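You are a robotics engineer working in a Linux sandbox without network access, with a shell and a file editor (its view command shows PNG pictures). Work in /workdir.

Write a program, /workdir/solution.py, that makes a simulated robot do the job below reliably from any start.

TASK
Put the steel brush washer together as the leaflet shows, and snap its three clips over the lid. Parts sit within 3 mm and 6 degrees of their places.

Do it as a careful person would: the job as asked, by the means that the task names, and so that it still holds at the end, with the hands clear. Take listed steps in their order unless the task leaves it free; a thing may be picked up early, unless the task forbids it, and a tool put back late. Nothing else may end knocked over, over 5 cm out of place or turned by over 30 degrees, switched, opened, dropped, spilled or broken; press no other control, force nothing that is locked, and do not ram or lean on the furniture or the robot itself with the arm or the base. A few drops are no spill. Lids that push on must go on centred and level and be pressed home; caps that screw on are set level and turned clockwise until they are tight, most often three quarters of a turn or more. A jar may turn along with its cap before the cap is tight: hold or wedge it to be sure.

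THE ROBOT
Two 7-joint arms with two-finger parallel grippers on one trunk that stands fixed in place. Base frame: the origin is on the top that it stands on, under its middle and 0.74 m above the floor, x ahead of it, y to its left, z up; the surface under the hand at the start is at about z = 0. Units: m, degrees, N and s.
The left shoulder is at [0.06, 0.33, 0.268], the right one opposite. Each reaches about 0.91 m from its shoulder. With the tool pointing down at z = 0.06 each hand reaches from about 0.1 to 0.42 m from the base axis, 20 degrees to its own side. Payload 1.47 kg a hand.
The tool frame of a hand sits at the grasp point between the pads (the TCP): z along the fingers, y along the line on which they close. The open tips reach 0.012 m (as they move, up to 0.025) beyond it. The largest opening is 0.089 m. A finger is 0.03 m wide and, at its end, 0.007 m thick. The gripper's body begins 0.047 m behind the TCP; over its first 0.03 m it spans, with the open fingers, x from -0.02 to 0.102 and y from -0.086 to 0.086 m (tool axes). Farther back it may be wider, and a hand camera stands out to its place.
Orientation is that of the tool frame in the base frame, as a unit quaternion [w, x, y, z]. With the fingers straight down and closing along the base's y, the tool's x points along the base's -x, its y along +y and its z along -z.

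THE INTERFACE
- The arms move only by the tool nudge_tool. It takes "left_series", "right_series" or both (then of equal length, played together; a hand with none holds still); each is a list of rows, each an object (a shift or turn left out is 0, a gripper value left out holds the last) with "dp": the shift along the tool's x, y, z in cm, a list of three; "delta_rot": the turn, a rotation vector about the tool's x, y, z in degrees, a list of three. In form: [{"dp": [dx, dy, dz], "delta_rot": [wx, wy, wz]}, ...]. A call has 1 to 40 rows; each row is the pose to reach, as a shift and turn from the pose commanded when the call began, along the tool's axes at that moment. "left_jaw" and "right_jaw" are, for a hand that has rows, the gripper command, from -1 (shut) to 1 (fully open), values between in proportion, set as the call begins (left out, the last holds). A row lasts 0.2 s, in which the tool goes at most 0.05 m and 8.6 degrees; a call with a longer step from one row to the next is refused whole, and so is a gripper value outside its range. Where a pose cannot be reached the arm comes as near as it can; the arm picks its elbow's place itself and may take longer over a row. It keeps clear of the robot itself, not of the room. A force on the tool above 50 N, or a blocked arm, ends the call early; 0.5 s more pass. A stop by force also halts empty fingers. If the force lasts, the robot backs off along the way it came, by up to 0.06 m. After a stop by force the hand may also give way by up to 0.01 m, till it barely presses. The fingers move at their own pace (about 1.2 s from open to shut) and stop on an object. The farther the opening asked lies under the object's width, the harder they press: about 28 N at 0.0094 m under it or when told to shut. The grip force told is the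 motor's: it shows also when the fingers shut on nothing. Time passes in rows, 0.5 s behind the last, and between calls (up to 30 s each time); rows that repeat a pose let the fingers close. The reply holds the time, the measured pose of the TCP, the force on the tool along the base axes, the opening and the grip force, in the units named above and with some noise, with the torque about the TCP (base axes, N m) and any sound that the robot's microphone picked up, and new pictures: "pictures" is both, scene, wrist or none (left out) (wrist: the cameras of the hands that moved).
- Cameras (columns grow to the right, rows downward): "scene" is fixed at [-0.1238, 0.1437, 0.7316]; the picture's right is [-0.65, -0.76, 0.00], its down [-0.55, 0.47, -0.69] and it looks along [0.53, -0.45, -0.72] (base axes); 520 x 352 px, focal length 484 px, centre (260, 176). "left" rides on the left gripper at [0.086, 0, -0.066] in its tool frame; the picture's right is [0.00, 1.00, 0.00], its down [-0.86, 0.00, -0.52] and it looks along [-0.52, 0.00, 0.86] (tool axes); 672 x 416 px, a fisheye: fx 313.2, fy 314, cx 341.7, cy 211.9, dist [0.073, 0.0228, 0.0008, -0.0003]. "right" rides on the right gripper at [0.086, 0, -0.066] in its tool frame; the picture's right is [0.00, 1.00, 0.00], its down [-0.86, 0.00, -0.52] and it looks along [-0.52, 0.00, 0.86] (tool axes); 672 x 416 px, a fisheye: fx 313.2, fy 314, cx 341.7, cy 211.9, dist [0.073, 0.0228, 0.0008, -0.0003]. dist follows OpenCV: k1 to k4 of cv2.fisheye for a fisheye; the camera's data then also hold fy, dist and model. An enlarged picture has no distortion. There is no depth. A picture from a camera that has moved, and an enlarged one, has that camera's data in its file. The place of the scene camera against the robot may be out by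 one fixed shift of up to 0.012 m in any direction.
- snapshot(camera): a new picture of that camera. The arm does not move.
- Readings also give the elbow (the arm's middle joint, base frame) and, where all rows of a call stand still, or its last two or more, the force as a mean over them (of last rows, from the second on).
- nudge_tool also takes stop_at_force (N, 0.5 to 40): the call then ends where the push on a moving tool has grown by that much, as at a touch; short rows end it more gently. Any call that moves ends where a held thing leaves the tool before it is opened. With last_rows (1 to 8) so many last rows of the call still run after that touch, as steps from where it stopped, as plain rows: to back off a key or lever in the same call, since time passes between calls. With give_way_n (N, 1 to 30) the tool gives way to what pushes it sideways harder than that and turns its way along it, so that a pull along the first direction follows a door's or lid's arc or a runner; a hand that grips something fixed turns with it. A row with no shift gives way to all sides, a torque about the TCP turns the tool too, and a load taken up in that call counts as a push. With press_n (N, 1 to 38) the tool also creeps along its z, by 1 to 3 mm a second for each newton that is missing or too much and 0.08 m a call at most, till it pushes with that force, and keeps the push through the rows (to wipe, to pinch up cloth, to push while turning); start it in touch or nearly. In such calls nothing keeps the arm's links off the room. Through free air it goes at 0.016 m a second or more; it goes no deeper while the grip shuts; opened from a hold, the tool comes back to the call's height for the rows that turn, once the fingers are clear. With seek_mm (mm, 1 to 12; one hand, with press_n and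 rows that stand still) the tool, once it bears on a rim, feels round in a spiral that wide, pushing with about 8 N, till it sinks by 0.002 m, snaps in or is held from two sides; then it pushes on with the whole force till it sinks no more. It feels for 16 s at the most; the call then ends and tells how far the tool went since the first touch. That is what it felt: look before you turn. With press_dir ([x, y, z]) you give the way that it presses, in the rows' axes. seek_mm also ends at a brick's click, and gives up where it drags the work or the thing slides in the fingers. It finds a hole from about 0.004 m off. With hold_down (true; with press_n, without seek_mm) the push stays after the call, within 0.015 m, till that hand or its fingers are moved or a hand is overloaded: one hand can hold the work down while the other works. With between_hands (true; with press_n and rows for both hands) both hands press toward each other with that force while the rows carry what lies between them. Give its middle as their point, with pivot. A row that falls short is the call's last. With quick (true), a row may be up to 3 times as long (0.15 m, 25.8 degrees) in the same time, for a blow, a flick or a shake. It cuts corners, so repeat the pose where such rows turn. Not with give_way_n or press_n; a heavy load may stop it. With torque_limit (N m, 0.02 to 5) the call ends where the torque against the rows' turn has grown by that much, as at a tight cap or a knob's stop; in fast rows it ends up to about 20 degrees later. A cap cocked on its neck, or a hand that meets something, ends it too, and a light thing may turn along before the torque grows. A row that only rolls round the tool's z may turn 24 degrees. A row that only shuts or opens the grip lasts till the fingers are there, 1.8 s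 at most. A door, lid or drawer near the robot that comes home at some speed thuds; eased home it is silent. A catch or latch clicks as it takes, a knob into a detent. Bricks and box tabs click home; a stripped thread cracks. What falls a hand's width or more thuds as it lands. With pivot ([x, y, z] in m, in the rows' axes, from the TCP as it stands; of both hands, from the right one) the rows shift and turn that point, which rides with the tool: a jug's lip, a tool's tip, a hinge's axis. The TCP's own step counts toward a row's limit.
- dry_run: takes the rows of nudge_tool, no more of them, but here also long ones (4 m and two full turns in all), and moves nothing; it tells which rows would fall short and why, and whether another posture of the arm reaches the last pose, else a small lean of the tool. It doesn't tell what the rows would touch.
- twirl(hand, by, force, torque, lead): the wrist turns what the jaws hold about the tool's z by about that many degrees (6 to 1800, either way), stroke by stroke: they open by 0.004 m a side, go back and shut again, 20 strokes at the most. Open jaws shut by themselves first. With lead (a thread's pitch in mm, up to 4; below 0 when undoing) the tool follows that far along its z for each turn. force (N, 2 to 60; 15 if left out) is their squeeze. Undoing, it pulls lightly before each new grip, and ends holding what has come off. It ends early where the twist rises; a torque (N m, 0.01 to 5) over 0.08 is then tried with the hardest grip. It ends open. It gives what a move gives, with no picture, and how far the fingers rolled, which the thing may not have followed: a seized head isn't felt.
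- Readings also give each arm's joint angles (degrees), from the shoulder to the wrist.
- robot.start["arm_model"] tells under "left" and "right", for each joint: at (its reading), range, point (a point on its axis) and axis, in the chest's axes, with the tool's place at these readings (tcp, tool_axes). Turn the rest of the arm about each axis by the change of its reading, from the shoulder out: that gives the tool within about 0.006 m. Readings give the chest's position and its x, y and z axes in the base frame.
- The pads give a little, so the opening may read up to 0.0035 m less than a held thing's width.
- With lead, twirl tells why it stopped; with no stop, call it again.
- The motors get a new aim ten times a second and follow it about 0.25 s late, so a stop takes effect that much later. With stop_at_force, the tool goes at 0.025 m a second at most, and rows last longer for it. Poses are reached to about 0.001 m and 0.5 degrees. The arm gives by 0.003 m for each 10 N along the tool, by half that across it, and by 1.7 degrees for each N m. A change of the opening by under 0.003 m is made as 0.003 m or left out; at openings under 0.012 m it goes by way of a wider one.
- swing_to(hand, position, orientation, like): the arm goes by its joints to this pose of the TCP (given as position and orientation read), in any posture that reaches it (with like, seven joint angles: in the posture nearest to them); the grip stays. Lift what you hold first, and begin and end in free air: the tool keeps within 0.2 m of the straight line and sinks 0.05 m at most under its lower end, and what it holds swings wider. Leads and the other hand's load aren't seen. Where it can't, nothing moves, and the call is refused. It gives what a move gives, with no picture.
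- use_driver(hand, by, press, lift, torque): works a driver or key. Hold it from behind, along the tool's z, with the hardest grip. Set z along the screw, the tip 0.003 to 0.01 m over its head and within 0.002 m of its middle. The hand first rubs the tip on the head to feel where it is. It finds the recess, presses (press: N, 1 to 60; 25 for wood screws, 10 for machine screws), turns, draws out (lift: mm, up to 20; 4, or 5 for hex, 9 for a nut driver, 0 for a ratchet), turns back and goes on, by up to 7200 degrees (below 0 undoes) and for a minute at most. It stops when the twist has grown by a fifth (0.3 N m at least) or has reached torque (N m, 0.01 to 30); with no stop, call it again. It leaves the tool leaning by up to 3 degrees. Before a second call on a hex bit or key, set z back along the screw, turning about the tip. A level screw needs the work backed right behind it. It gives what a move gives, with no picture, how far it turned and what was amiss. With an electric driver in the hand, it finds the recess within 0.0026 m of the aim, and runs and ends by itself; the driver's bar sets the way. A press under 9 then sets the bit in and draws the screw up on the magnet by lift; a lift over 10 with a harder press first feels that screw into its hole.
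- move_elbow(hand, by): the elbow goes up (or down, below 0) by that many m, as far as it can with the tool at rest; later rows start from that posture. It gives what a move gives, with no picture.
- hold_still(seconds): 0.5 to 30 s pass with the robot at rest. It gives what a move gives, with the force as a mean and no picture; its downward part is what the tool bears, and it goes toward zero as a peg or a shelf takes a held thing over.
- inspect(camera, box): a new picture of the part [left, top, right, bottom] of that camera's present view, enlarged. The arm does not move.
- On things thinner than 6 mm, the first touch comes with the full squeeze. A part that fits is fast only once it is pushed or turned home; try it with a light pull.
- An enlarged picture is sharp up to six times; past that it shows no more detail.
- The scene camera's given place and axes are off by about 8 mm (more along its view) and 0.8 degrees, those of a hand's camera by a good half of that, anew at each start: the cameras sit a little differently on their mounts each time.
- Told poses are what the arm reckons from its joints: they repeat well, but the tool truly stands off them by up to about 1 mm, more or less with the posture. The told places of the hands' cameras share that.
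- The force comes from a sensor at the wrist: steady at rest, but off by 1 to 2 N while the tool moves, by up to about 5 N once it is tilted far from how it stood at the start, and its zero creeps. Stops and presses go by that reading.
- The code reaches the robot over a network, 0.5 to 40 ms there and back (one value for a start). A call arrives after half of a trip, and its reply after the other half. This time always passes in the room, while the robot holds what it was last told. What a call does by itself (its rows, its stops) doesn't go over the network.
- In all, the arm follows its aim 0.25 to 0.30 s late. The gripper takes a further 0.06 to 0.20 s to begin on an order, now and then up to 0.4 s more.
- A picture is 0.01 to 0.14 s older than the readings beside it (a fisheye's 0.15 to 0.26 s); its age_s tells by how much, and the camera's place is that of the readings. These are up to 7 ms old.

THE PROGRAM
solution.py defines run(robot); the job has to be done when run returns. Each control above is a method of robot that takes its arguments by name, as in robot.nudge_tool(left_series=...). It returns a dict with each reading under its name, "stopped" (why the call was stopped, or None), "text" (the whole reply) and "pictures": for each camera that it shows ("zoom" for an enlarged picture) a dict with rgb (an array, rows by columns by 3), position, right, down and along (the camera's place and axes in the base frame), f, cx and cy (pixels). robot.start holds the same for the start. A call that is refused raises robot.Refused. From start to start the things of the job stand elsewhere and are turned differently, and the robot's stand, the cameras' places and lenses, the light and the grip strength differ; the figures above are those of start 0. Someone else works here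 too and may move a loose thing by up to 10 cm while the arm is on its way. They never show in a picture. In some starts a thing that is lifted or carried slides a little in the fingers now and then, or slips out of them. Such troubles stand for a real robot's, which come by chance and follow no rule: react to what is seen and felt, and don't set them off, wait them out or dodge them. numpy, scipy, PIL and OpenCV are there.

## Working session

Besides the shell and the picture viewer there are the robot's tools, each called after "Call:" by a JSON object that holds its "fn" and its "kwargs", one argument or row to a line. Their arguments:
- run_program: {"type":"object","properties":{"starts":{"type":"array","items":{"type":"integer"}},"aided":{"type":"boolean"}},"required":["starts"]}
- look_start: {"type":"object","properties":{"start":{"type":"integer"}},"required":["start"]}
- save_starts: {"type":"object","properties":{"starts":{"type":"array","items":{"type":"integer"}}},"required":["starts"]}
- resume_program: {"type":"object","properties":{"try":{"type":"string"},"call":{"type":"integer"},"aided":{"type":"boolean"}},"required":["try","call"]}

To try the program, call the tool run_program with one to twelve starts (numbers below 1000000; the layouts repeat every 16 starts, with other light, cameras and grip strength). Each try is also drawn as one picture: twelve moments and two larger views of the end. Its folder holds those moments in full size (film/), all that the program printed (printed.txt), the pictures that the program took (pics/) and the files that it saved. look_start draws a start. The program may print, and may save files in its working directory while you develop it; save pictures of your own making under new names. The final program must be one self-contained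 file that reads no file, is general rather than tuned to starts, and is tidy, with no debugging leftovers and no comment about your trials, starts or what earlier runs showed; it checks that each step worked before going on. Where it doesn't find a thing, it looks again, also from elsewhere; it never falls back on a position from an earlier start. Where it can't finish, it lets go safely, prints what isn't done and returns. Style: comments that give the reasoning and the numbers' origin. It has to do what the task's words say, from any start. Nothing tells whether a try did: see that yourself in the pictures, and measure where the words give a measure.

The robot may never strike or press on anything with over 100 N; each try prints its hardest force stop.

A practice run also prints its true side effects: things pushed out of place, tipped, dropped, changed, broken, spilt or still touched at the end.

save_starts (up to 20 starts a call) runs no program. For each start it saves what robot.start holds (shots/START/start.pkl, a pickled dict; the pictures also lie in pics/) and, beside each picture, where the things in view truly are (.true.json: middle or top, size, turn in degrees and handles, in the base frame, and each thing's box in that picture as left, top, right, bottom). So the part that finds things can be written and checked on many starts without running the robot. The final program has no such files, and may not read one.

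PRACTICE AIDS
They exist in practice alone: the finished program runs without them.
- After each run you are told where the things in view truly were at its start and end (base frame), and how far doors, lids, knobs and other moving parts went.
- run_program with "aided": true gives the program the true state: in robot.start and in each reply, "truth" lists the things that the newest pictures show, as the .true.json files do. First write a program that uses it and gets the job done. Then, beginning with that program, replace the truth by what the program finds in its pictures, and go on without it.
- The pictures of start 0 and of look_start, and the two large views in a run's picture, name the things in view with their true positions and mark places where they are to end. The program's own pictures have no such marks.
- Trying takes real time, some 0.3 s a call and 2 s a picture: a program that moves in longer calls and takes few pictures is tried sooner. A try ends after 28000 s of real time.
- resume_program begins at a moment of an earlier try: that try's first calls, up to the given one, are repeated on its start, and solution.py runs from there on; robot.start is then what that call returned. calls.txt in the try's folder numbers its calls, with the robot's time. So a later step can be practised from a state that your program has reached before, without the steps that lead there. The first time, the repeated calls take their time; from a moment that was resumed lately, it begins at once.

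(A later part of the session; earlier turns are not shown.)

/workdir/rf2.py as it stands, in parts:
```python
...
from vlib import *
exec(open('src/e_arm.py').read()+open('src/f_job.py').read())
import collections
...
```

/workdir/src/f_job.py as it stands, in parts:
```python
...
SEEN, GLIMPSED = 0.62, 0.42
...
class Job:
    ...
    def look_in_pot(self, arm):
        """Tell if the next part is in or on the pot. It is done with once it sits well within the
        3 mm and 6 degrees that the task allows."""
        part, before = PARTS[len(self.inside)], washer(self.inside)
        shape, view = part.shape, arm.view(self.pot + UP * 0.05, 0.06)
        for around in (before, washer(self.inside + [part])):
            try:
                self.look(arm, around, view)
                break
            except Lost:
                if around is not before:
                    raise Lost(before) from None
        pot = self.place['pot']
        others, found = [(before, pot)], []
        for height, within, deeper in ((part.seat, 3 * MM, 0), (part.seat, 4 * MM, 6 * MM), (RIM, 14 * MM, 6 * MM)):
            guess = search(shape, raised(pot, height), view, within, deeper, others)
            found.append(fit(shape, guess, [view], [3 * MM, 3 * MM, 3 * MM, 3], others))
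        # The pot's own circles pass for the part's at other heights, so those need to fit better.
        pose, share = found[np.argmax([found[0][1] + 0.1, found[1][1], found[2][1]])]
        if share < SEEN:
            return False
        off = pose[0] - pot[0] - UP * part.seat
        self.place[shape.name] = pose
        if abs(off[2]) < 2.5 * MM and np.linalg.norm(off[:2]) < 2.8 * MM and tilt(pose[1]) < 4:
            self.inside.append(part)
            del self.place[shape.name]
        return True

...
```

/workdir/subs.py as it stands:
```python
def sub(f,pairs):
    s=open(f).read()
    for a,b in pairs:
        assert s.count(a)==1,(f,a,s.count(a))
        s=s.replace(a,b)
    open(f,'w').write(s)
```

```bash
cd /workdir && cat src/a_geom.py src/e_arm.py src/c_plan.py
```

```text
"""Put the steel brush washer together and snap its three clips.

The leaflet's order is basket, scrubber, sealing ring, lid, clips. Every part is
round, so each is found by fitting its circles to the edges in the hand cameras'
pictures. A clip is taken by its sides and turned up about its hinge. Its catch
takes more force than the jaws give and the pot is light, so one hand pushes it
home while the other backs the pot.

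Units: metres, degrees and newtons, in the base frame.
"""
import itertools
from dataclasses import dataclass, field
from functools import cached_property

import cv2
import numpy as np
from scipy.ndimage import maximum_filter
from scipy.optimize import least_squares
from scipy.spatial.distance import cdist
from scipy.spatial.transform import Rotation

MM = 0.001
UP = np.array([0.0, 0.0, 1.0])
SIDES = ('right', 'left')


class Stuck(Exception):
    """A step did not work; the text says why."""


class Lost(Stuck):
    """A thing is not where it was last seen."""

    def __init__(self, shape, how='is not where it was'):
        super().__init__(f'the {shape.name} {how}')
        self.shape = shape


# ------------------------------------------------------------------ geometry

def unit(v):
    return v / np.linalg.norm(v, axis=-1, keepdims=True)


def about(axis, angle):
    """Rotation matrices about the axis 'x', 'y' or 'z'; angle may be an array."""
    angle = np.radians(angle)
    k = 'xyz'.index(axis)
    i, j = (k + 1) % 3, (k + 2) % 3
    R = np.zeros(np.shape(angle) + (3, 3))
    R[..., k, k] = 1
    R[..., i, i] = R[..., j, j] = np.cos(angle)
    R[..., j, i] = np.sin(angle)
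    R[..., i, j] = -R[..., j, i]
    return R


def turned(rotvec):
    return Rotation.from_rotvec(rotvec).as_matrix()


def rotvec(R):
    return Rotation.from_matrix(R).as_rotvec()


def slant(heading, lean=90.0):
    """The unit vector that leans from straight up toward a heading."""
    return (about('z', heading) @ about('y', lean))[..., 2]


def attitude(heading, lean=0.0, spin=0.0, sideways=0.0):
    """A tool frame with the fingers down and the wrist leaning toward a heading.

    With no spin the camera is on the side of that heading and the jaws close across it.
    """
    return (about('z', heading) @ about('y', lean) @ about('x', sideways)
            @ about('z', spin) @ np.diag([1.0, -1.0, -1.0]))


def compose(a, b):
    """Pose b, which is given in the frame of pose a, in the base frame; a pose is (point, frame)."""
    return a[0] + a[1] @ b[0], a[1] @ b[1]


def inverse(pose):
    return -pose[1].T @ pose[0], pose[1].T


def tilt(frame):
    return np.degrees(np.arccos(np.clip(frame[2, 2], -1, 1)))


def uprighting(frame):
    """The least turn that makes the frame's z point straight up."""
    axis = np.cross(frame[:, 2], UP) + [1e-9, 0, 0]
    return turned(unit(axis) * np.radians(tilt(frame)))


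def bearing(v):
    return np.degrees(np.arctan2(v[1], v[0]))


def between(a, b, n):
    """n poses from after pose a up to pose b, evenly spaced."""
    turn = rotvec(a[1].T @ b[1])
    return [(a[0] + (b[0] - a[0]) * s, a[1] @ turned(turn * s)) for s in np.arange(1, n + 1) / n]


def tip_reach(opening):
    """How far the fingertips stand beyond the TCP: they swing on 55 mm links, from 12 to 25 mm."""
    return np.sqrt(0.055 ** 2 - (opening / 2 - 0.0089) ** 2) - 0.030


# ------------------------------------------------------------------ moving

FULL_OPENING = 0.0888
CAMERA_PLACE = np.array([0.086, 0.0, -0.066])   # in the tool frame
# Out of the way, each arm stands up in the plane of its own column, hand over the cards' height.
REST = {'right': np.array([90.0, -5, -90, 70, 0, 110, 120]),
        'left': np.array([-10.0, -25, 0, 105, 0, 100, -150])}


def resting(side):
    return ball_centres(side, REST[side][None])[0]


class Arm:
    """One arm with its readings. Moves start from the measured pose, so no error adds up."""

    def __init__(self, robot, side):
        self.robot, self.side = robot, side
        self.mount = None                       # the camera's offset from its told place
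        self.load, self.grip = None, None       # the part in the fingers, and its pose in the tool frame
        self.loose = 0.012                      # the opening that frees the fingers from their present work
        self.lens = robot.start['pictures'][side]
        self.read(robot.start)
        # The camera's told axes in the tool frame.
        self.camera_axes = self.R.T @ np.column_stack([self.lens[k] for k in ('right', 'down', 'along')])

    def read(self, reply):
        w, x, y, z = reply[f'{self.side}_orientation']
        self.R = Rotation.from_quat([x, y, z, w]).as_matrix()
        self.p = np.array(reply[f'{self.side}_position'])
        self.q = np.array(reply[f'{self.side}_joint angles'])
        self.force = np.array(reply[f'{self.side}_contact_force'])
        self.moment = np.array(reply[f'{self.side}_moment'])
        self.opening = reply[f'{self.side}_grip_width']
        return reply

    @property
    def pose(self):
        return self.p, self.R

    def balls(self):
        return ball_centres(self.side, self.q[None])[0]

    def series(self, poses):
        return [{'dp': (100 * self.R.T @ (p - self.p)).tolist(),
                 'delta_rot': np.degrees(rotvec(self.R.T @ R)).tolist()} for p, R in poses]

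    def steps(self, poses, pace):
        """The way through the poses, cut into rows of at most pace and 6 degrees."""
        rows = [self.pose]
        for pose in poses:
            length = max(np.linalg.norm(pose[0] - rows[-1][0]) / pace,
                         np.degrees(np.linalg.norm(rotvec(rows[-1][1].T @ pose[1]))) / 6)
            rows += between(rows[-1], pose, int(length) + 1)
        return rows[1:]

    def move(self, *poses, pace=0.025, touch=None):
        """Go through the poses. With touch, go slowly, stop at that force and tell if it did."""
        rows = self.steps(poses, pace)
        rows += [rows[-1]] * 2                  # the arm lags its aim by more than a row
        options = {} if touch is None else {'stop_at_force': touch}
        for k in range(0, len(rows), 40):
            reply = self.read(self.robot.nudge_tool(
                **{f'{self.side}_series': self.series(rows[k:k + 40])}, **options))
            if reply['stopped']:
                if self.load and 'left the tool' in reply['stopped']:
                    fallen, self.load = self.load, None
                    raise Lost(fallen.shape, 'has slipped from the fingers')
                if touch is None:
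                    raise Stuck(reply['stopped'])
                return True
        if np.linalg.norm(self.p - poses[-1][0]) > 0.012:
            raise Stuck(f'the {self.side} arm fell short')
        return False

    def reach(self, pose):
        """Go to a nearby pose and take out the millimetre or so by which the arm misses it."""
        for _ in range(4):
            if (np.linalg.norm(self.p - pose[0]) < 0.3 * MM
                    and np.linalg.norm(rotvec(self.R.T @ pose[1])) < np.radians(0.3)):
                break
            self.move(pose, pace=0.015)

    def shift(self, by, **options):
        return self.move((self.p + by, self.R), **options)

    def jaws(self, opening):
        """Set the opening; the rows outlast the fingers' travel, 1.2 s over all, and their delay."""
        rows = 3 + int(7 * abs(opening - self.opening) / FULL_OPENING)
        self.read(self.robot.nudge_tool(**{f'{self.side}_series': [{'dp': [0, 0, 0]}] * rows,
                                           f'{self.side}_jaw': 2 * opening / FULL_OPENING - 1}))

    def can_follow(self, poses):
        """Ask the robot, which knows its own shape best, whether rows would reach the poses."""
        reply = self.robot.dry_run(**{f'{self.side}_series': self.series(poses)})
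        return 'every row is in reach' in reply['text']

    def swing(self, goal):
        """Go to a posture, in hops so short that the robot's own way stays near the straight one.

        Tells if the arm kept to that way, as the robot may choose another posture for a pose.
        """
        hops = 1 + int(np.abs(goal - self.q).max() / 40)
        for q in np.linspace(self.q, goal, hops + 1)[1:]:
            (p,), (R,) = tool_poses(link_frames(self.side, q[None]))
            x, y, z, w = Rotation.from_matrix(R).as_quat().tolist()
            try:
                reply = self.read(self.robot.swing_to(hand=self.side, position=p.tolist(),
                                                      orientation=[w, x, y, z], like=q.tolist()))
            except self.robot.Refused as refusal:
                raise Stuck(f'swing refused: {refusal}') from None
            if reply['stopped']:
                raise Stuck(reply['stopped'])
            if np.linalg.norm(self.balls() - ball_centres(self.side, q[None])[0], axis=1).max() > 0.08:
                return False
        return True

    def view(self, point=None, radius=None):
        """A picture from the hand; given a point, an enlargement of what lies within radius of it."""
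        if point is None:
            return View(self.robot.snapshot(camera=self.side)['pictures'][self.side], self)
        told = dict(self.lens, position=self.p + self.R @ CAMERA_PLACE)
        told['right'], told['down'], told['along'] = (self.R @ self.camera_axes).T
        whole = View(told, self)
        centre, half = whole.project(point), radius * whole.scale(point)
        size = np.array(whole.rgb.shape[1::-1])
        box = np.r_[np.clip(centre - half, 0, size - 40), np.clip(centre + half, 40, size)]
        return View(self.robot.inspect(camera=self.side, box=[int(v) for v in box])['pictures']['zoom'], self)


# ------------------------------------------------------------------ planning

# The leaflet is a tent card that leans away, with a wall right behind it.
CARD_HEIGHT, CARD_DEPTH, CARD_LEAN = 0.27, 0.19, np.radians(36)
TRAVEL_FLOOR = 0.1                              # over the finished washer, which is 0.09 high
AMPLE = 0.03                                    # a clearance that needs no bettering
BERTH = 0.06                                    # the robot swings one arm only this much wider of the other


@dataclass
class Room:
    """What the arms must keep off, besides the robot; the robot itself does not watch for it."""
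    wall: float                                 # y of the wall on the right
    card: np.ndarray                            # the cards' foot line: x = card[0] + card[1] * y
    things: list = field(default_factory=list)  # upright cylinders (x, y, radius, height)
    shunned: list = field(default_factory=list)  # (side, posture) of the plans that have failed

    def clearance(self, side, q, other=None, floor=None):
        """For each posture, the least gap to the room, the robot and the other arm's balls.

        At work the fingers are among the things on purpose; a floor holds for them as well.
        """
        centres = ball_centres(side, q)
        a, b = SELF_PAIRS
        own = np.linalg.norm(centres[:, a] - centres[:, b], axis=-1) - BALL_RADIUS[a] - BALL_RADIUS[b]
        moving = BALL_LINK > 0
        centres, radius = centres[:, moving], BALL_RADIUS[moving]
        x, y, z = np.moveaxis(centres, -1, 0)
        to_card = (self.card[0] + self.card[1] * y - x) * np.cos(CARD_LEAN) + z * np.sin(CARD_LEAN)
        back = self.card[0] + self.card[1] * SHOULDER['right'][1] + CARD_DEPTH
        gap = np.minimum(np.minimum(y - self.wall, back - x), np.maximum(to_card, z - CARD_HEIGHT))
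        fixed, size = POST_CENTRE, POST_RADIUS
        if other is not None:
            fixed, size = np.vstack([fixed, other]), np.r_[size, BALL_RADIUS + BERTH * (floor is not None)]
        gap = np.minimum(gap, (cdist(centres.reshape(-1, 3), fixed) - size).min(1).reshape(gap.shape))
        if floor is not None:
            gap = np.minimum(gap, z - floor + AMPLE)
        below = z - 0.022                       # the trays and what lies in them
        for tx, ty, reach, height in self.things:
            out, over = np.hypot(x - tx, y - ty) - reach, z - height
            below = np.minimum(below, np.hypot(np.maximum(out, 0), np.maximum(over, 0)))
        gap = np.where(BALL_LINK[moving] == FINGERS, gap, np.minimum(gap, below + 0.01))
        # The robot itself keeps its links a little apart, and falls short rather than close in.
        return np.minimum((gap - radius).min(1), own.min(1) - 0.01)


@dataclass
class Route:
    """One way to do a piece of work: the tool's poses in turn, and how much worse than ideal it is."""
    poses: list
    cost: float = 0.0
    choice: tuple = ()


@dataclass
class Plan:
    side: str
    route: Route
    joints: np.ndarray      # the posture at each pose of the route
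    gap: float              # the least clearance on the way
    cost: float


def plans(room, side, routes, q_now, other=None, stay=False):
    """Plans for one arm, best first. The routes have equally many poses.

    With stay, the arm keeps its posture and each route begins at its present pose.
    """
    def worth(gap, reserve):
        # A clearance that falls from AMPLE to nothing costs 3, as does a joint near its limit.
        return 3 * (np.maximum(1 - gap / AMPLE, 0) ** 2 + np.maximum(1 - reserve / 15, 0) ** 2)

    def cheapest(cost, most):
        # Only a few postures a route, so that the shortlist stays varied.
        order = np.argsort(cost)
        return np.concatenate([order[which[order] == k][:most] for k in np.unique(which)])

    entries = [q_now[None] if stay else postures(side, *route.poses[0]) for route in routes]
    q, which = np.concatenate(entries), np.repeat(np.arange(len(routes)), [len(e) for e in entries])
    if not len(q):
        return []
    # The other costs: swinging far, an elbow that hangs low over the table, and being like a plan that failed.
    elbow = SHOULDER[side][2] + 0.3 * np.cos(np.radians(q[:, 1]))
    base = (np.array([route.cost for route in routes])[which]
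            + np.abs(q - q_now).sum(1) / 1200 + 2 * np.maximum(0.45 - elbow, 0))
    for where, posture in room.shunned:
        base += (where == side) * np.exp(-np.sum((q - posture) ** 2, 1) / 40 ** 2)
    gap, reserve = room.clearance(side, q, other), joint_reserve(q)
    if stay:
        gap, reserve = np.full_like(gap, AMPLE), np.full_like(gap, 15)
    keep = cheapest(base + worth(gap, reserve), max(8, 600 // len(routes)))
    q, which, base, gap, reserve = (v[keep] for v in (q, which, base, gap, reserve))
    joints = [q]
    for k in range(1, len(routes[0].poses)):
        legs = [(route.poses[k - 1], route.poses[k]) for route in routes]
        count = 1 + int(max(np.linalg.norm(b[0] - a[0]) / 0.04 + np.linalg.norm(rotvec(a[1].T @ b[1])) / 0.25
                            for a, b in legs))
        for step in zip(*(between(a, b, count) for a, b in legs)):
            q, miss = follow(side, q, *(np.array(v)[which] for v in zip(*step)))
            gap = np.minimum(gap, room.clearance(side, q, other))
            reserve = np.where(miss > 0.003, -1, np.minimum(reserve, joint_reserve(q)))
        joints.append(q)
    joints, cost = np.stack(joints, 1), base + worth(gap, reserve)
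    return [Plan(side, routes[which[i]], joints[i], gap[i], cost[i])
            for i in np.argsort(cost) if gap[i] > 0 and reserve[i] > 2]


def swing_path(room, side, start, goal, other, rng):
    """Postures to pass, the goal included, so that straight moves of the joints stay clear."""
    ends = room.clearance(side, np.array([start, goal]), other, TRAVEL_FLOOR)

    def gaps(a, b, count=16):
        q = a[:, None] + (b - a)[:, None] * np.linspace(0, 1, count)[:, None]
        return room.clearance(side, q.reshape(-1, 7), other, TRAVEL_FLOOR).reshape(len(q), -1).min(1)

    # The way need not be roomier than its ends.
    wanted = min(0.8 * AMPLE, ends.min() - 0.003)
    if gaps(start[None], goal[None], 40)[0] > wanted:
        return [goal]
    best = (-np.inf, None)
    for spread in (15, 25, 40, 60):
        via = start + (goal - start) * rng.uniform(0, 1, (400, 1)) + rng.normal(0, spread, (400, 7))
        # With the elbow nearly straight, the tool's pose hardly fixes the posture.
        via = via[(joint_reserve(via) > 8) & (via[:, 3] > 30)]
        via = via[room.clearance(side, via, other, TRAVEL_FLOOR) > AMPLE]
        if not len(via):
            continue
        via = via[np.argsort(np.linalg.norm(via - start, axis=1) + np.linalg.norm(via - goal, axis=1))][:120]
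        out, back = gaps(start[None], via), gaps(via, goal[None])
        ways = [([v], min(a, b)) for v, a, b in zip(via, out, back)]
        for i, j in itertools.product(np.argsort(-np.minimum(out, wanted), kind='stable')[:8],
                                      np.argsort(-np.minimum(back, wanted), kind='stable')[:8]):
            ways.append(([via[i], via[j]], min(out[i], back[j], gaps(via[[i]], via[[j]])[0])))
        for way, gap in ways:
            if gap >= wanted:
                return way + [goal]
            best = max(best, (gap, way), key=lambda pair: pair[0])
    if best[0] > min(0.003, wanted - 0.005):
        return best[1] + [goal]
    raise Stuck(f'the {side} arm has no clear way')
```

```bash
cd /workdir && cat src/b_kin.py dev.py build.sh lg.sh show.py vlib.py subs.py
```

```text
# ------------------------------------------------------------------ the arms' build

# The arm of robot.start['arm_model'] with all joints at zero, from its shoulder. It then
# points straight up, and its joints turn about z and y by turns.
SHOULDER = {'left': np.array([0.06, 0.33, 0.268]), 'right': np.array([0.06, -0.33, 0.268])}
JOINT_SIGN = {'left': np.array([-1, 1, -1, 1, -1, 1, -1]), 'right': np.ones(7)}
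JOINT_POINT = np.array([[0, 0, 0], [0, 0, 0], [0, 0, .293], [.0525, 0, .293],
                        [-.025, 0, .6355], [-.025, 0, .6355], [-.101, 0, .7325]])
JOINT_LOW = np.array([-175, -116, -175, -3, -175, -95, -175])
JOINT_HIGH = np.array([175, 118, 175, 181, 175, 178, 175])
TCP_POINT, TCP_FRAME = np.array([-.101, 0, .8823]), np.diag([-1.0, -1.0, 1.0])

# The robot's bulk as rods (link, end, end, radius), measured in the scene camera's pictures.
# Link 0 is the column under the shoulder; HAND and FINGERS are given in the tool frame.
HAND, FINGERS = 8, 9
RODS = [
    (0, (0, 0, -.25), (0, 0, 0), .056),
    (2, (0, .07, -.01), (0, .07, .10), .05), (2, (0, .03, .13), (0, 0, .21), .045),
    (3, (0, 0, .25), (.0525, 0, .293), .05),
    (4, (.0525, -.06, .293), (-.025, -.055, .365), .048), (4, (-.025, 0, .39), (-.025, 0, .5), .043),
    (4, (.0525, -.04, .293), (-.015, -.01, .48), .048),
    (5, (-.025, -.02, .55), (-.025, -.04, .6355), .04),
    (6, (-.025, .01, .6355), (-.101, 0, .6355), .043), (6, (-.101, 0, .68), (-.101, 0, .73), .045),
    (HAND, (0, -.012, -.11), (0, .012, -.11), .04), (HAND, (0, -.046, -.06), (0, .046, -.06), .02),
    (HAND, (-.04, 0, -.088), (-.04, 0, -.112), .018),
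    (HAND, (.05, 0, -.088), (.07, 0, -.085), .014), (HAND, (.092, 0, -.085), (.092, 0, -.075), .022),
    (FINGERS, (0, -.03, -.03), (0, .03, -.03), .018), (FINGERS, (0, -.008, .008), (0, .008, .008), .018),
]
# The scene camera's post and its foot stand between the arms, in the base frame.
POST = [(0, (-.01, 0, .1), (-.27, 0, 1.1), .035), (0, (-.1, 0, .06), (.02, 0, .06), .06)]


def rods_to_balls(rods):
    """Link, centre and radius of overlapping balls that fill the rods."""
    balls = []
    for link, a, b, radius in rods:
        count = int(np.linalg.norm(np.subtract(a, b)) / (1.2 * radius)) + 2
        for centre in np.linspace(a, b, count):
            balls.append((link, TCP_POINT + TCP_FRAME @ centre if link >= HAND else centre, radius))
    return [np.array(column) for column in zip(*balls)]


BALL_LINK, BALL_CENTRE, BALL_RADIUS = rods_to_balls(RODS)
_, POST_CENTRE, POST_RADIUS = rods_to_balls(POST)
# Balls of one arm that can meet: the column or upper arm with what lies past the elbow,
# and the forearm with the hand.
_near, _far = BALL_LINK[:, None], BALL_LINK[None, :]
SELF_PAIRS = np.nonzero((_near == 0) & (_far >= 4) | (_near == 2) & (_far >= 5)
                        | np.isin(_near, (3, 4)) & (_far >= HAND))


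def link_frames(side, q):
    """Rotation and shift of links 0 to 7 for each row of joint angles."""
    R, t = np.tile(np.eye(3), (len(q), 1, 1)), np.tile(SHOULDER[side], (len(q), 1))
    frames = [(R, t)]
    for axis, point, angle in zip('zyzyzyz', JOINT_POINT, (q * JOINT_SIGN[side]).T):
        turn = R @ about(axis, angle)
        R, t = turn, t + (R - turn) @ point
        frames.append((R, t))
    return frames


def tool_poses(frames):
    R, t = frames[-1]
    return t + R @ TCP_POINT, R @ TCP_FRAME


def ball_centres(side, q):
    frames = link_frames(side, q)
    return np.stack([frames[min(link, 7)][1] + frames[min(link, 7)][0] @ centre
                     for link, centre in zip(BALL_LINK, BALL_CENTRE)], 1)


def postures(side, p, R):
    """Joint angles that put the tool at a pose, for joint 7 in steps of 6 degrees.

    Joint 7 fixes the wrist's centre, whose distance from the shoulder gives the elbow's
    angle. The forearm must lie square to joint 6, which leaves two places for the elbow.
    """
    def triad(a, b):
        a, normal = unit(a), unit(np.cross(a, b))
        return np.stack([a, normal, np.cross(a, normal)], -1)

    q7 = np.arange(-174.0, 180, 6)
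    link6 = R @ TCP_FRAME @ about('z', -q7)
    wrist, axis6 = p - link6 @ (TCP_POINT - JOINT_POINT[5]) - SHOULDER[side], link6[..., 1]
    upper, fore = JOINT_POINT[3], JOINT_POINT[4] - JOINT_POINT[3]
    flat = wrist - axis6 * np.sum(wrist * axis6, 1, keepdims=True)
    found = []
    with np.errstate(invalid='ignore'):
        bend = np.arccos((np.sum(wrist ** 2, 1) - upper @ upper - fore @ fore)
                         / (2 * np.linalg.norm(upper) * np.linalg.norm(fore)))
        q4 = np.degrees(np.arctan2(upper[0], upper[2]) - np.arctan2(fore[0], fore[2]) + bend)
        elbow = about('y', q4)
        span, along = upper + elbow @ fore, elbow[..., 2]
        swivel = np.arccos(np.sum(span * along, 1) / np.linalg.norm(flat, axis=1))[:, None]
        for way, s in itertools.product((1, -1), repeat=2):
            axis5 = np.cos(swivel) * unit(flat) + way * np.sin(swivel) * np.cross(axis6, unit(flat))
            A = triad(wrist, axis5) @ triad(span, along).swapaxes(1, 2)
            W = (A @ elbow).swapaxes(1, 2) @ link6
            q1, q2, q3, q5, q6 = np.degrees([
                np.arctan2(s * A[:, 1, 2], s * A[:, 0, 2]), s * np.arccos(A[:, 2, 2]),
                np.arctan2(s * A[:, 2, 1], -s * A[:, 2, 0]),
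                np.arctan2(-W[:, 0, 1], W[:, 1, 1]), np.arctan2(-W[:, 2, 0], W[:, 2, 2])])
            found.append(np.stack([q1, q2, q3, q4, q5, q6, q7], 1) * JOINT_SIGN[side])
    q = np.concatenate(found)
    return q[joint_reserve(q) > 3]


def joint_reserve(q):
    return np.minimum(q - JOINT_LOW, JOINT_HIGH - q).min(-1)


def follow(side, q, p, R):
    """The postures that rows lead to from q, and how far they miss the nearby poses (p, R).

    The robot follows rows with the least joint motion, as the damped pseudo-inverse does.
    """
    for _ in range(3):
        frames = link_frames(side, q)
        now, frame = tool_poses(frames)
        columns = []
        for k, (turn, shift) in enumerate(frames[1:]):
            axis = turn[..., 2 - k % 2] * JOINT_SIGN[side][k]
            columns.append(np.hstack([np.cross(axis, now - shift - turn @ JOINT_POINT[k]), axis]))
        J = np.stack(columns, -1)
        error = np.hstack([p - now, np.cross(frame, R, axis=-2).sum(-1) / 2])
        step = J.swapaxes(1, 2) @ np.linalg.solve(J @ J.swapaxes(1, 2) + 1e-4 * np.eye(6), error[..., None])
        q = q + np.degrees(step[..., 0])
    return q, np.linalg.norm(error, axis=1)


# ---- development harness (not part of the solution)
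import pickle as _pk, time as _tm, traceback as _tb
np.set_printoptions(precision=2, suppress=True, linewidth=200)
_T={};_V=[];_N=[0];_run=run;_JOB=[None]
_NM={'pot':'steel brush washer','basket':'sieve basket','scrubber':'blue scrubber','ring':'orange sealing ring','lid':'brush washer lid'}
def _foot(n):
    t=_T.get(_NM[n])
    if t is None: return None
    if n=='pot':
        a=np.radians(t['yaw']-90);return np.r_[np.array(t['centre'][:2])-.0043*np.array([np.cos(a),np.sin(a)]),t['foot_top_z'][0]]
    return np.r_[t['centre'][:2],t['foot_top_z'][0]]
_F=open('log.txt','w');_pr=print
def _log(*a): _pr('[%d]'%_N[0],*a,file=_F,flush=True)
def print(*a): _log(*a);_pr('[%d]'%_N[0],*[str(x)[:110] for x in a]) if 'another way' not in str(a[0]) else None
class _R:
    def __init__(s,r): s.r=r
    def __getattr__(s,k):
        f=getattr(s.r,k)
        if k in('start','Refused'): return f
        def g(**kw):
            _N[0]+=1
            try: o=f(**kw)
            except s.r.Refused as e:
                x=''
                if k=='swing_to':
                    A=_JOB[0].arms;sd=kw['hand'];d=cdist(ball_centres(sd,np.array([kw['like']]))[0],A[OTHER[sd]].balls())-BALL_RADIUS[:,None]-BALL_RADIUS;i=np.unravel_index(d.argmin(),d.shape)
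                    x='%s from %s to %s other %s gap %.0f (%d-%d)'%(sd,A[sd].q.round(),np.round(kw['like']),A[OTHER[sd]].q.round(),d.min()*1e3,BALL_LINK[i[0]],BALL_LINK[i[1]])
                _log('REFUSED',k,str(e)[:60],x);raise
            for x in o.get('truth',[]): _T[x['name']]=x
            if o.get('stopped'): _log('  stop:',o['stopped'][:150],*[(sd[0],np.array(o[sd+'_position'])*1e3,np.array(o[sd+'_contact_force'])) for sd in SIDES if sd+'_series' in kw or kw.get('hand')==sd])
            for l in o['text'].split('\n'):
                if 'heard' in l: _log('  ',l)
            if k=='dry_run' and 'every row is in reach' not in o['text']: _log('  dry:',o['text'][:300].replace('\n',' '))
            if 'left_series' in kw and 'right_series' in kw: _log('  both',*[np.array(o[sd+k2])*m for sd in SIDES for k2,m in(('_position',1e3),('_contact_force',1))]) if _VERB else None
            return o
        return g
_VERB=False
_view=Arm.view
def _v(s,*a):
    v=_view(s,*a);v.n=_N[0]
    _V.append(dict(n=_N[0],picture=dict(v.picture,rgb=cv2.imencode('.png',v.rgb)[1]),tool=v.tool,opening=v.opening,side=s.side,mount=s.mount,truth=dict(_T),fits=[]));v.rec=_V[-1]
    return v
Arm.view=_v
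_fit=fit
def fit(shape,pose,views,spread,others=()):
    p,sh=_fit(shape,pose,views,spread,others);f=_foot(shape.name)
    views[0].rec['fits'].append((shape.name,shape.bands,shape.rims,p,sh))
    import sys
    who=sys._getframe(1).f_code.co_name
    if who not in('calibrate','<listcomp>'): _log('  fit',who,shape.name,views[0].rec['side'][0],'%.2f'%sh,(p[0]*1e3).round(1),'tilt %.1f'%tilt(p[1]),'' if f is None else 'err %s tt %s'%(((p[0]-f)*1e3).round(1),_T[_NM[shape.name]].get('tilt')))
    return p,sh
_rc=read_clips
def read_clips(view,w,pot,known):
    ax,(h,a)=_rc(view,w,pot,known);tr=[]
    for x in h:
        c=[t for k,t in _T.items() if 'clip' in k and abs((bearing(np.array(t['pivot'])-pot)-x+180)%360-180)<30]
        tr.append(c[0]['now'] if c else None)
    view.rec['clips']=(pot,h,a,known[1].copy(),tr)
    _log('  clips h %.1f'%h[0],a,'exp',known[1],'true',tr,'lid off',((ax-pot)*1e3).round(1));return ax,(h,a)
_cal=calibrate
def calibrate(v,p):
    m,q,l=_cal(v,p);f=_foot('pot');_log('  calib',m[:3]*1e3,np.degrees(m[3:]),'left %.2f'%(l*1e3),'' if f is None else (q-f)*1e3);return m,q,l
def _wrap(n):
    f=getattr(Job,n)
    def g(s,*a,**k):
        _JOB[0]=s
        if n=='next_step' : _pk.dump(dict(place=s.place,inside=len(s.inside),clips=s.clips,room=(s.room.wall,s.room.card),mounts={k:x.mount for k,x in s.arms.items()}),open('state_%d.pkl'%_N[0],'wb'));return f(s)
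        if n=='begin': p=a[0];_log(' plan',p.side,'cost %.2f gap %.0f'%(p.cost,p.gap*1e3),np.round(p.route.choice,0),p.joints[0].round().astype(int))
        else: _log(n,*[getattr(getattr(x,'shape',x),'name',x) for x in a if not isinstance(x,(Arm,np.ndarray,list))])
        return f(s,*a,**k)
    setattr(Job,n,g)
for _n in('next_step','begin','put_in','seat','lift_clip','snap_clip','locate','let_go','calibrate','follow_pot','set_upright'):
    if hasattr(Job,_n): _wrap(_n)
_sw=Arm.swing
def _sw2(s,g):
    r=_sw(s,g)
    if not r: _log('OTHER POSTURE',s.side,s.q.round(),g.round())
    return r
Arm.swing=_sw2
_sq=Job.squeeze
def _s(s,arms,inward):
    global _VERB;_VERB=True
    try: return _sq(s,arms,inward)
    finally: _VERB=False
Job.squeeze=_s
_STATE=None
#STATE
if _STATE:
    _init=Job.__init__
    def _i(s,r):
        st=dict(r.hold_still(seconds=.5));st['pictures']={k:r.snapshot(camera=k)['pictures'][k] for k in SIDES};r.start=st
        _init(s,r);d=_pk.loads(_STATE);s.place=d['place'];s.inside=PARTS[:d['inside']];s.clips=d['clips'];s.room.wall,s.room.card=d['room']
        for k,m in d['mounts'].items(): s.arms[k].mount=m
    Job.__init__=_i
def run(robot):
    t0=_tm.process_time()
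    for x in robot.start.get('truth',[]): _T[x['name']]=x
    try: _run(_R(robot))
    except Exception: _pr(_tb.format_exc());_log(_tb.format_exc())
    _log('cpu %.0f'%(_tm.process_time()-t0))
    _pk.dump(_V,open('views.pkl','wb'))
#!/bin/bash
# build.sh            -> clean solution
# build.sh dev [run call] -> with harness, optionally resuming with the state saved at that call
cd /workdir; cat src/[a-z]_*.py > solution.py
if [ "$1" = dev ]; then
python - "$2" "$3" <<'P'
import sys
d=open('dev.py').read()
if sys.argv[1]: d=d.replace('#STATE','_STATE=%r;_N[0]=%s'%(open(f'runs/{sys.argv[1]}/state_{sys.argv[2]}.pkl','rb').read(),sys.argv[2]))
open('solution.py','a').write(d)
P
fi
[ -n "$EXP" ] && cat $EXP >> solution.py
python -c "import ast;ast.parse(open('solution.py').read())"; python -m pyflakes solution.py 2>/dev/null | head; wc -l solution.py
#!/bin/bash
# lg.sh RUN : the notable lines
for d in "$@"; do for r in /workdir/runs/$d*; do echo "== $(basename $r)"; grep -v "fit \|both\| plan \|clips h\|stop: stopped in row.*as much as was asked\|lift_clip\|seat \|calibrate\|put_in\|snap_clip" $r/log.txt | cut -c1-210 | head -${N:-25}; done; done
from vlib import *
V=views(sys.argv[1]);ims=[];S=int(sys.argv[2])
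for n in map(int,sys.argv[3:]):
    o=V[abs(n)];v=mk(o,o['mount']);best={}
    for name,b,r,p,sh in o['fits']:
        if sh>best.get(name,(0,))[0]: best[name]=(sh,Shape(name,b,r,0),p)
    im=draw(v,[x[1:] for x in best.values()]) if n>0 else v.rgb.copy()
    if 'clips' in o and n>0:
        pot,h,a=o['clips'][:3]
        for hh,aa in zip(h,a):
            for y in(-.0075,.0075):
                U=np.array([v.project(on_clip(pot,hh,np.array(aa),*pt,y)) for pt in(CORNER*0,CORNER,HOOK,CORNER,TAB)]);cv2.polylines(im,[U.astype(np.int32)],False,(255,255,0),1)
    k=S/max(im.shape[:2]);im=cv2.resize(im,None,fx=k,fy=k,interpolation=cv2.INTER_AREA);c=np.zeros((S,S,3),np.uint8);c[:im.shape[0],:im.shape[1]]=im[:S,:S]
    cv2.putText(c,str(abs(n)),(8,24),0,.8,(255,255,0),2);ims.append(c)
cols=min(len(ims),max(1,1600//S))
while len(ims)%cols: ims.append(ims[0]*0)
cv2.imwrite('pics/show.png',np.vstack([np.hstack(ims[i:i+cols]) for i in range(0,len(ims),cols)])[...,::-1])
import sys,time,types
exec(''.join(open(f'/workdir/src/{n}.py').read() for n in ('a_geom','b_kin','c_plan','d_see')))
import data
from layouts import NAMES,pot_axis
SH=dict(pot=POT,basket=BASKET,scrubber=SCRUBBER,ring=RING,lid=LID)
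def mk(o,mount=None): return View(o['picture'],types.SimpleNamespace(pose=o['tool'],opening=o['opening'],mount=mount))
def true_foot(T,n):
    if n=='pot':
        P=[T[k]['pivot'][:2] for k in T if 'clip' in k]
        return np.r_[np.mean(P,0) if len(P)==3 else pot_axis(T)[0],0]
    t=T[NAMES[n]];return np.r_[t['centre'][:2],t['centre'][2]-SH[n].bands[:,3].max()/2]
def draw(v,items,size=None):
    im=v.rgb.copy();im[v.clear<.5]=im[v.clear<.5]//2+np.array([0,60,0],np.uint8)
    for sh,pose in items:
        p,t,_=sh.outline(pose,v)
        if not len(p): continue
        W=pose[0]+p@pose[1].T;f=v.match(W,t@pose[1].T,.5*MM)[2]
        for u,k in zip(v.project(W),f): cv2.circle(im,tuple((u*16).astype(int)),16,(0,255,0) if k else (255,0,0),-1,cv2.LINE_AA,4)
    return cv2.resize(im,size,interpolation=cv2.INTER_AREA) if size else im
import pickle,glob
def views(run):
    V=pickle.load(open(glob.glob(f'/workdir/runs/{run}*/views.pkl')[0],'rb'))
    for o in V: o['picture']['rgb']=cv2.imdecode(o['picture']['rgb'],1)
    return {o['n']:o for o in V}
def sub(f,pairs):
    s=open(f).read()
    for a,b in pairs:
        assert s.count(a)==1,(f,a,s.count(a))
        s=s.replace(a,b)
    open(f,'w').write(s)
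```

```bash
cd /workdir && python - <<'P'
from subs import sub
sub('src/f_job.py',[("found[np.argmax([found[0][1] + 0.1, found[1][1], found[2][1]])]\n        if share < SEEN:","max(((pose, share - bias) for (pose, share), bias in zip(found, (-0.1, 0, 0.15))), key=lambda pair: pair[1])\n        if share < SEEN:")])
P
./build.sh dev; ls runs | tail -8; ls runs/029_start6 | head -30; cat runs/029_start6/*.txt | tail -30 | cut -c1-250
```

```text
1655 solution.py
025_start4
026_start3
027_start3
028_start3
029_start3
029_start4
029_start5
029_start6
calls.txt
film
film.png
pics
printed.txt
solution.py
state_0.pkl
state_10.pkl
state_103.pkl
state_110.pkl
state_119.pkl
state_127.pkl
state_136.pkl
state_186.pkl
state_192.pkl
state_20.pkl
state_200.pkl
state_209.pkl
state_217.pkl
state_223.pkl
state_232.pkl
state_241.pkl
state_34.pkl
state_65.pkl
state_86.pkl
state_92.pkl
views.pkl
[217]   fit look pot l 0.91 [288.4 -17.2  -0.1] tilt 0.1 err [-1.8  0.6 -0.1] tt 0
[217]   fit look_in_pot scrubber l 0.36 [287.9 -15.8  10.8] tilt 0.7 err [-25.1  60.2  10.8] tt 0
[217]   fit look_in_pot scrubber l 0.41 [287.5 -17.8  20.9] tilt 0.2 err [-25.5  58.2  20.9] tt 0
[217]   fit look_in_pot scrubber l 0.84 [283.2 -21.2  75.1] tilt 1.1 err [-29.8  54.8  75.1] tt 0
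[217] put_in scrubber
[217]  plan left cost 0.03 gap 56 [] [136 -32 -80 134 -37  59 -60]
[221]   fit look scrubber l 0.83 [282.7 -21.6  75.2] tilt 1.4 err [-30.3  54.4  75.2] tt 0
[223]   fit look scrubber l 0.59 [282.  -21.9  66. ] tilt 0.4 err [-31.   54.1  66. ] tt 0
Setback: the scrubber has moved
[223] let_go
[223] put_in scrubber
[223]  plan left cost 0.12 gap 56 [] [132 -38 -70 141 -41  61  30]
[230]   fit look scrubber l 0.69 [289.2 -22.9  73.3] tilt 1.4 err [-23.8  53.1  73.3] tt 0
[232]   fit look scrubber l 0.53 [294.4 -28.9  76.6] tilt 1.9 err [-18.6  47.1  76.6] tt 0
Setback: the scrubber has moved
[232] let_go
[232] put_in scrubber
[232]  plan left cost 0.09 gap 56 [] [149 -27 -82 133 -33  56 108]
[239]   fit look scrubber l 0.71 [295.  -16.1  77. ] tilt 2.1 err [-18.   59.9  77. ] tt 0
[241]   fit look scrubber l 0.79 [295.3 -13.8  67.1] tilt 0.5 err [-17.7  62.2  67.1] tt 0
Setback: the scrubber has moved
[241] let_go
[241] put_in scrubber
[241]  plan left cost 0.14 gap 56 [] [148  27 -92 129  33  57  96]
[247]   fit look scrubber l 0.81 [292.  -11.2  75.1] tilt 0.6 err [-21.   64.8  75.1] tt 0
[249]   fit look scrubber l 0.55 [294.   -8.2  71.1] tilt 0.7 err [-19.   67.8  71.1] tt 0
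Setback: the scrubber has moved
[249] let_go
Not done: the scrubber is not in; the ring is not in; the lid is not in; a clip is open by 115 degrees; a clip is open by 115 degrees; a clip is open by 115 degrees
[255] cpu 121
```

Call:
{"fn": "run_program", "kwargs": {
  "starts": [7,8],
  "aided": true
}}

```text
start 7: the program ran to its end; ended at 785 s after 487 calls; force stops 0; side effects: none; picture: runs/030_start7/film.png
truly, at the start (base frame, m): steel brush washer middle [0.315, -0.171, 0.033], turned -25.0 degrees; sieve basket middle [0.445, -0.363, 0.025], turned 172.0 degrees; blue scrubber middle [0.139, -0.512, 0.023], turned 82.0 degrees; orange sealing ring middle [0.319, -0.47, 0.018], turned -102.0 degrees; brush washer lid middle [0.278, -0.311, 0.015], turned 177.0 degrees; second toggle clip middle [0.371, -0.162, 0.033], turned to 115.0 degrees (shut 0.0, open 115.0); three well mixing dish middle [0.377, -0.003, 0.014], turned -90.0 degrees; third toggle clip middle [0.284, -0.123, 0.033], turned to 115.0 degrees (shut 0.0, open 115.0); violet watercolour pan middle [0.307, -0.073, 0.012], turned -96.0 degrees; black watercolour pan middle [0.307, -0.025, 0.012], turned -87.0 degrees; large pan tray middle [0.315, -0.003, 0.005], turned -90.0 degrees; maroon watercolour pan middle [0.307, 0.021, 0.012], turned -92.0 degrees; first toggle clip middle [0.294, -0.218, 0.033], turned to 115.0 degrees (shut 0.0, open 115.0); forest watercolour pan middle [0.307, 0.065, 0.012], turned -97.0 degrees; scarlet watercolour pan middle [0.243, -0.074, 0.012], turned -85.0 degrees; sky watercolour pan middle [0.243, -0.028, 0.012], turned -96.0 degrees
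truly, at the end (base frame, m): steel brush washer middle [0.321, -0.172, 0.033], turned -29.0 degrees; sieve basket middle [0.323, -0.17, 0.031], turned -156.0 degrees; orange sealing ring middle [0.323, -0.169, 0.064], turned -45.0 degrees; brush washer lid middle [0.324, -0.17, 0.075], turned -159.0 degrees
truly, parts that move: second toggle clip turns from 0 (shut) to 115 (open) degrees: 115 at the start, -0 to 115 on the way, 0 at the end; third toggle clip turns from 0 (shut) to 115 (open) degrees: 115 at the start, 0 to 115 on the way, 0 at the end; first toggle clip turns from 0 (shut) to 115 (open) degrees: 115 at the start, -0 to 115 on the way, 0 at the end
[45] Setback: the basket is not where it was
[487] Done: the washer is together and its three clips are shut.

start 8: the program ran to its end; ended at 802 s after 499 calls; force stops 0; side effects: none; picture: runs/030_start8/film.png
truly, at the start (base frame, m): steel brush washer middle [0.206, -0.102, 0.033], turned 119.0 degrees; sieve basket middle [0.417, -0.076, 0.025], turned 97.0 degrees; blue scrubber middle [0.474, -0.327, 0.023], turned -82.0 degrees; orange sealing ring middle [0.295, -0.255, 0.018], turned -90.0 degrees; brush washer lid middle [0.181, -0.253, 0.015], turned -164.0 degrees; draining tray middle [0.335, -0.295, 0.007], turned -90.0 degrees; first toggle clip middle [0.251, -0.077, 0.033], turned to 115.0 degrees (shut 0.0, open 115.0); third toggle clip middle [0.202, -0.158, 0.033], turned to 115.0 degrees (shut 0.0, open 115.0); second toggle clip middle [0.156, -0.075, 0.033], turned to 115.0 degrees (shut 0.0, open 115.0); brush washer leaflet middle [0.623, -0.232, 0.133], turned -92.0 degrees; violet watercolour pan middle [0.307, 0.127, 0.012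], turned -96.0 degrees; scarlet watercolour pan middle [0.243, 0.127, 0.012], turned -85.0 degrees; black watercolour pan middle [0.307, 0.176, 0.012], turned -87.0 degrees; three well mixing dish middle [0.377, 0.197, 0.014], turned -90.0 degrees; sky watercolour pan middle [0.243, 0.173, 0.012], turned -96.0 degrees; large pan tray middle [0.315, 0.197, 0.005], turned -90.0 degrees
truly, at the end (base frame, m): steel brush washer middle [0.209, -0.096, 0.033], turned 115.0 degrees; sieve basket middle [0.207, -0.098, 0.031], turned 71.0 degrees; blue scrubber middle [0.209, -0.098, 0.033], turned -79.0 degrees; orange sealing ring middle [0.206, -0.097, 0.064], turned -98.0 degrees; brush washer lid middle [0.206, -0.098, 0.075], turned -161.0 degrees; colour chart middle [0.634, 0.46, 0.133], turned -90.0 degrees
truly, parts that move: first toggle clip turns from 0 (shut) to 115 (open) degrees: 115 at the start, 0 to 115 on the way, 0 at the end; third toggle clip turns from 0 (shut) to 115 (open) degrees: 115 at the start, -0 to 115 on the way, 0 at the end; second toggle clip turns from 0 (shut) to 115 (open) degrees: 115 at the start, -0 to 115 on the way, 0 at the end
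[67] Setback: the basket is not where it was
[95] Setback: the scrubber has slipped from the fingers
[499] Done: the washer is together and its three clips are shut.
```

```bash
cd /workdir && ls runs | tail -3 && ./lg.sh 030 && grep -n "fit " runs/030_start7/log.txt | sed -n 7,16p | cut -c1-160; echo; sed -n '/\[6[0-9]\]/,/\[12[0-9]\]/p' runs/030_start8/log.txt | cut -c1-170 | head -70
```

```text
029_start6
030_start7
030_start8
== 030_start7
[21]   calib [3.39 1.14 9.94] [ 0.4  -0.08 -0.45] left 0.17 [-0.43 -1.51  0.  ]
[35]   calib [-1.53 -0.74 -0.75] [ 0.19 -0.26  0.37] left 0.16 [-0.44 -0.48  0.  ]
[45] Setback: the basket is not where it was
[45] let_go
[45] locate basket
[393]    heard: click
[427]    heard: click
[473]    heard: click
[487] Done: the washer is together and its three clips are shut.
[487] cpu 141
== 030_start8
[21]   calib [-0.75  3.42 -2.31] [-0.16 -0.12  0.34] left 0.16 [2.67 1.46 0.  ]
[37]   calib [-0.86 -4.94  2.2 ] [ 0.45 -0.39  0.46] left 0.17 [1.52 1.25 0.  ]
[67] Setback: the basket is not where it was
[67] let_go
[67] locate basket
[95]   stop: stopped in row 12 (right hand): the held thing left the tool; the commanded pose is now the measured one ('r', array([ 328.5, -149.3,  145.2]), array([-0.1, -0.2, -0.2]))
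[95] Setback: the scrubber has slipped from the fingers
[95] let_go
[95] locate scrubber
[395]    heard: click
[442]    heard: click
[484]    heard: click
[499] Done: the washer is together and its three clips are shut.
[499] cpu 151
17:[45]   fit look basket r 0.30 [241.5 155.   -0.5] tilt 1.2 err [-203.5  518.    -0.5] tt 0
22:[49]   fit look pot r 0.89 [ 316.6 -168.8    0. ] tilt 0.2 err [-0.3 -1.7  0. ] tt 0
23:[49]   fit look_in_pot basket r 0.13 [ 311.3 -165.7    6.4] tilt 0.8 err [-133.7  197.3    6.4] tt 0
24:[49]   fit look_in_pot basket r 0.44 [ 314.9 -170.    18. ] tilt 1.4 err [-130.1  193.    18. ] tt 0
25:[49]   fit look_in_pot basket r 0.28 [ 324.3 -181.    68.1] tilt 1.2 err [-120.7  182.    68.1] tt 0
29:[62]   fit look basket r 0.32 [238.7 154.8  10.8] tilt 1.3 err [-206.3  517.8   10.8] tt 0
31:[64]   fit look basket r 0.22 [236.3 149.8  -3.1] tilt 1.0 err [-208.7  512.8   -3.1] tt 0
33:[68]   fit look basket r 0.80 [ 445.6 -363.7   -0.3] tilt 1.1 err [ 0.6 -0.7 -0.3] tt 0
36:[72]   fit look basket r 0.85 [ 446.  -364.3   -0.3] tilt 1.9 err [ 1.  -1.3 -0.3] tt 0
37:[74]   fit look basket r 0.91 [ 445.8 -364.2   -0. ] tilt 0.7 err [ 0.8 -1.2 -0. ] tt 0

[63]   stop: stopped in row 6 (left hand): the force on the tool changed by as much as was asked; the commanded pose now lies on the row's line, as far along as th ('l', 
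[67]   fit look pot l 0.72 [ 203.8 -102.9    0. ] tilt 0.2 err [1.6 1.2 0. ] tt 0
[67]   fit look_in_pot basket l 0.38 [203.5 -98.3   3.7] tilt 3.9 err [ 0.5  5.7 -2.3] tt 0
[67]   fit look_in_pot basket l 0.40 [203.8 -99.9  11.7] tilt 1.9 err [0.8 4.1 5.7] tt 0
[67]   fit look_in_pot basket l 0.40 [ 204.3 -113.3   50.1] tilt 1.1 err [ 1.3 -9.3 44.1] tt 0
[67] Setback: the basket is not where it was
[67] let_go
[67] locate basket
[67]  plan left cost 0.03 gap 110 [] [ 63  -5  10 136   1  49  12]
[70]   fit look pot l 0.72 [ 203.8 -102.7   -0.3] tilt 0.3 err [ 1.5  1.3 -0.3] tt 0
[70]   fit look_in_pot basket l 0.87 [ 204.3 -103.5    5.7] tilt 0.3 err [ 1.3  0.5 -0.3] tt 0
[70]   fit look_in_pot basket l 0.39 [ 204.  -100.1   13.8] tilt 2.5 err [1.  3.9 7.8] tt 0
[70]   fit look_in_pot basket l 0.17 [ 203.8 -109.5   56.1] tilt 1.1 err [ 0.8 -5.5 50.1] tt 0
[70] put_in scrubber
[75]  plan right cost 0.39 gap 43 [] [  53   38  -78  114 -138  -64   96]
[84]   fit look scrubber r 0.98 [ 474.8 -327.8    0.5] tilt 0.6 err [ 0.8 -0.8  0.5] tt 0
[86]   fit look scrubber r 0.99 [ 474.6 -327.8    0.8] tilt 0.1 err [ 0.6 -0.8  0.8] tt 0
[86]   fit take scrubber r 0.84 [ 474.8 -327.7    1. ] tilt 0.1 err [ 0.8 -0.7  1. ] tt 0
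[94]   fit look_in_hand scrubber r 0.48 [ 474.5 -328.3   80.3] tilt 0.3 err [ 0.5 -0.3 -1.7] tt 0
[94]   fit look_in_hand scrubber r 0.43 [ 474.1 -328.6   75.5] tilt 6.8 err [ 0.1 -0.6 -6.5] tt 0
[94]   fit look_in_hand scrubber r 0.59 [ 474.3 -328.4   83. ] tilt 6.7 err [ 0.3 -0.4  1. ] tt 0
[94]   fit look_in_hand scrubber r 0.55 [ 475.  -328.    76.2] tilt 14.8 err [ 1.   0.  -5.8] tt 0
[94]   fit look_in_hand scrubber r 0.56 [ 473.5 -329.2   82.8] tilt 12.9 err [-0.5 -1.2  0.8] tt 0
[94]   fit look_in_hand scrubber r 0.54 [ 477.  -326.6   75.5] tilt 23.0 err [ 3.   1.4 -6.5] tt 0
[94]   fit look_in_hand scrubber r 0.47 [ 473.3 -329.4   84.8] tilt 23.7 err [-0.7 -1.4  2.8] tt 0
[95]   stop: stopped in row 12 (right hand): the held thing left the tool; the commanded pose is now the measured one ('r', array([ 328.5, -149.3,  145.2]), array([-0.1, 
[95] Setback: the scrubber has slipped from the fingers
[95] let_go
[95] locate scrubber
[95]  plan right cost 0.09 gap 57 [] [ 150   29 -118  143 -149  -56   90]
[99]   fit look pot r 0.94 [ 203.6 -103.3   -0.1] tilt 0.1 err [ 1.4  0.8 -0.1] tt 0
[99]   fit look_in_pot scrubber r 0.00 [ 202.8 -107.5   11.4] tilt 1.4 err [-184.2   70.5   11.4] tt 0
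[99]   fit look_in_pot scrubber r 0.00 [ 201.4 -106.3   19.9] tilt 0.6 err [-185.6   71.7   19.9] tt 0
[99]   fit look_in_pot scrubber r 0.00 [ 202.4 -100.2   70.2] tilt 1.1 err [-184.6   77.8   70.2] tt 0
[99]  plan right cost 0.38 gap 44 [] [ 111   31 -132  122   13   98  150]
[106]  plan right cost 0.20 gap 67 [] [ 108   58 -118  112   43  119  162]
[109]  plan right cost 0.11 gap 73 [] [ 114   51 -101  133   53   72  144]
[113]   fit look scrubber r 0.87 [ 389.2 -177.9    0. ] tilt 0.9 err [2.2 0.1 0. ] tt 0
[113] put_in scrubber
[115]  plan left cost 0.17 gap 56 [] [  52   38    4   76   -3   66 -144]
[121]   fit look scrubber l 0.96 [ 388.  -177.4    0.3] tilt 0.6 err [1.  0.6 0.3] tt 0
```

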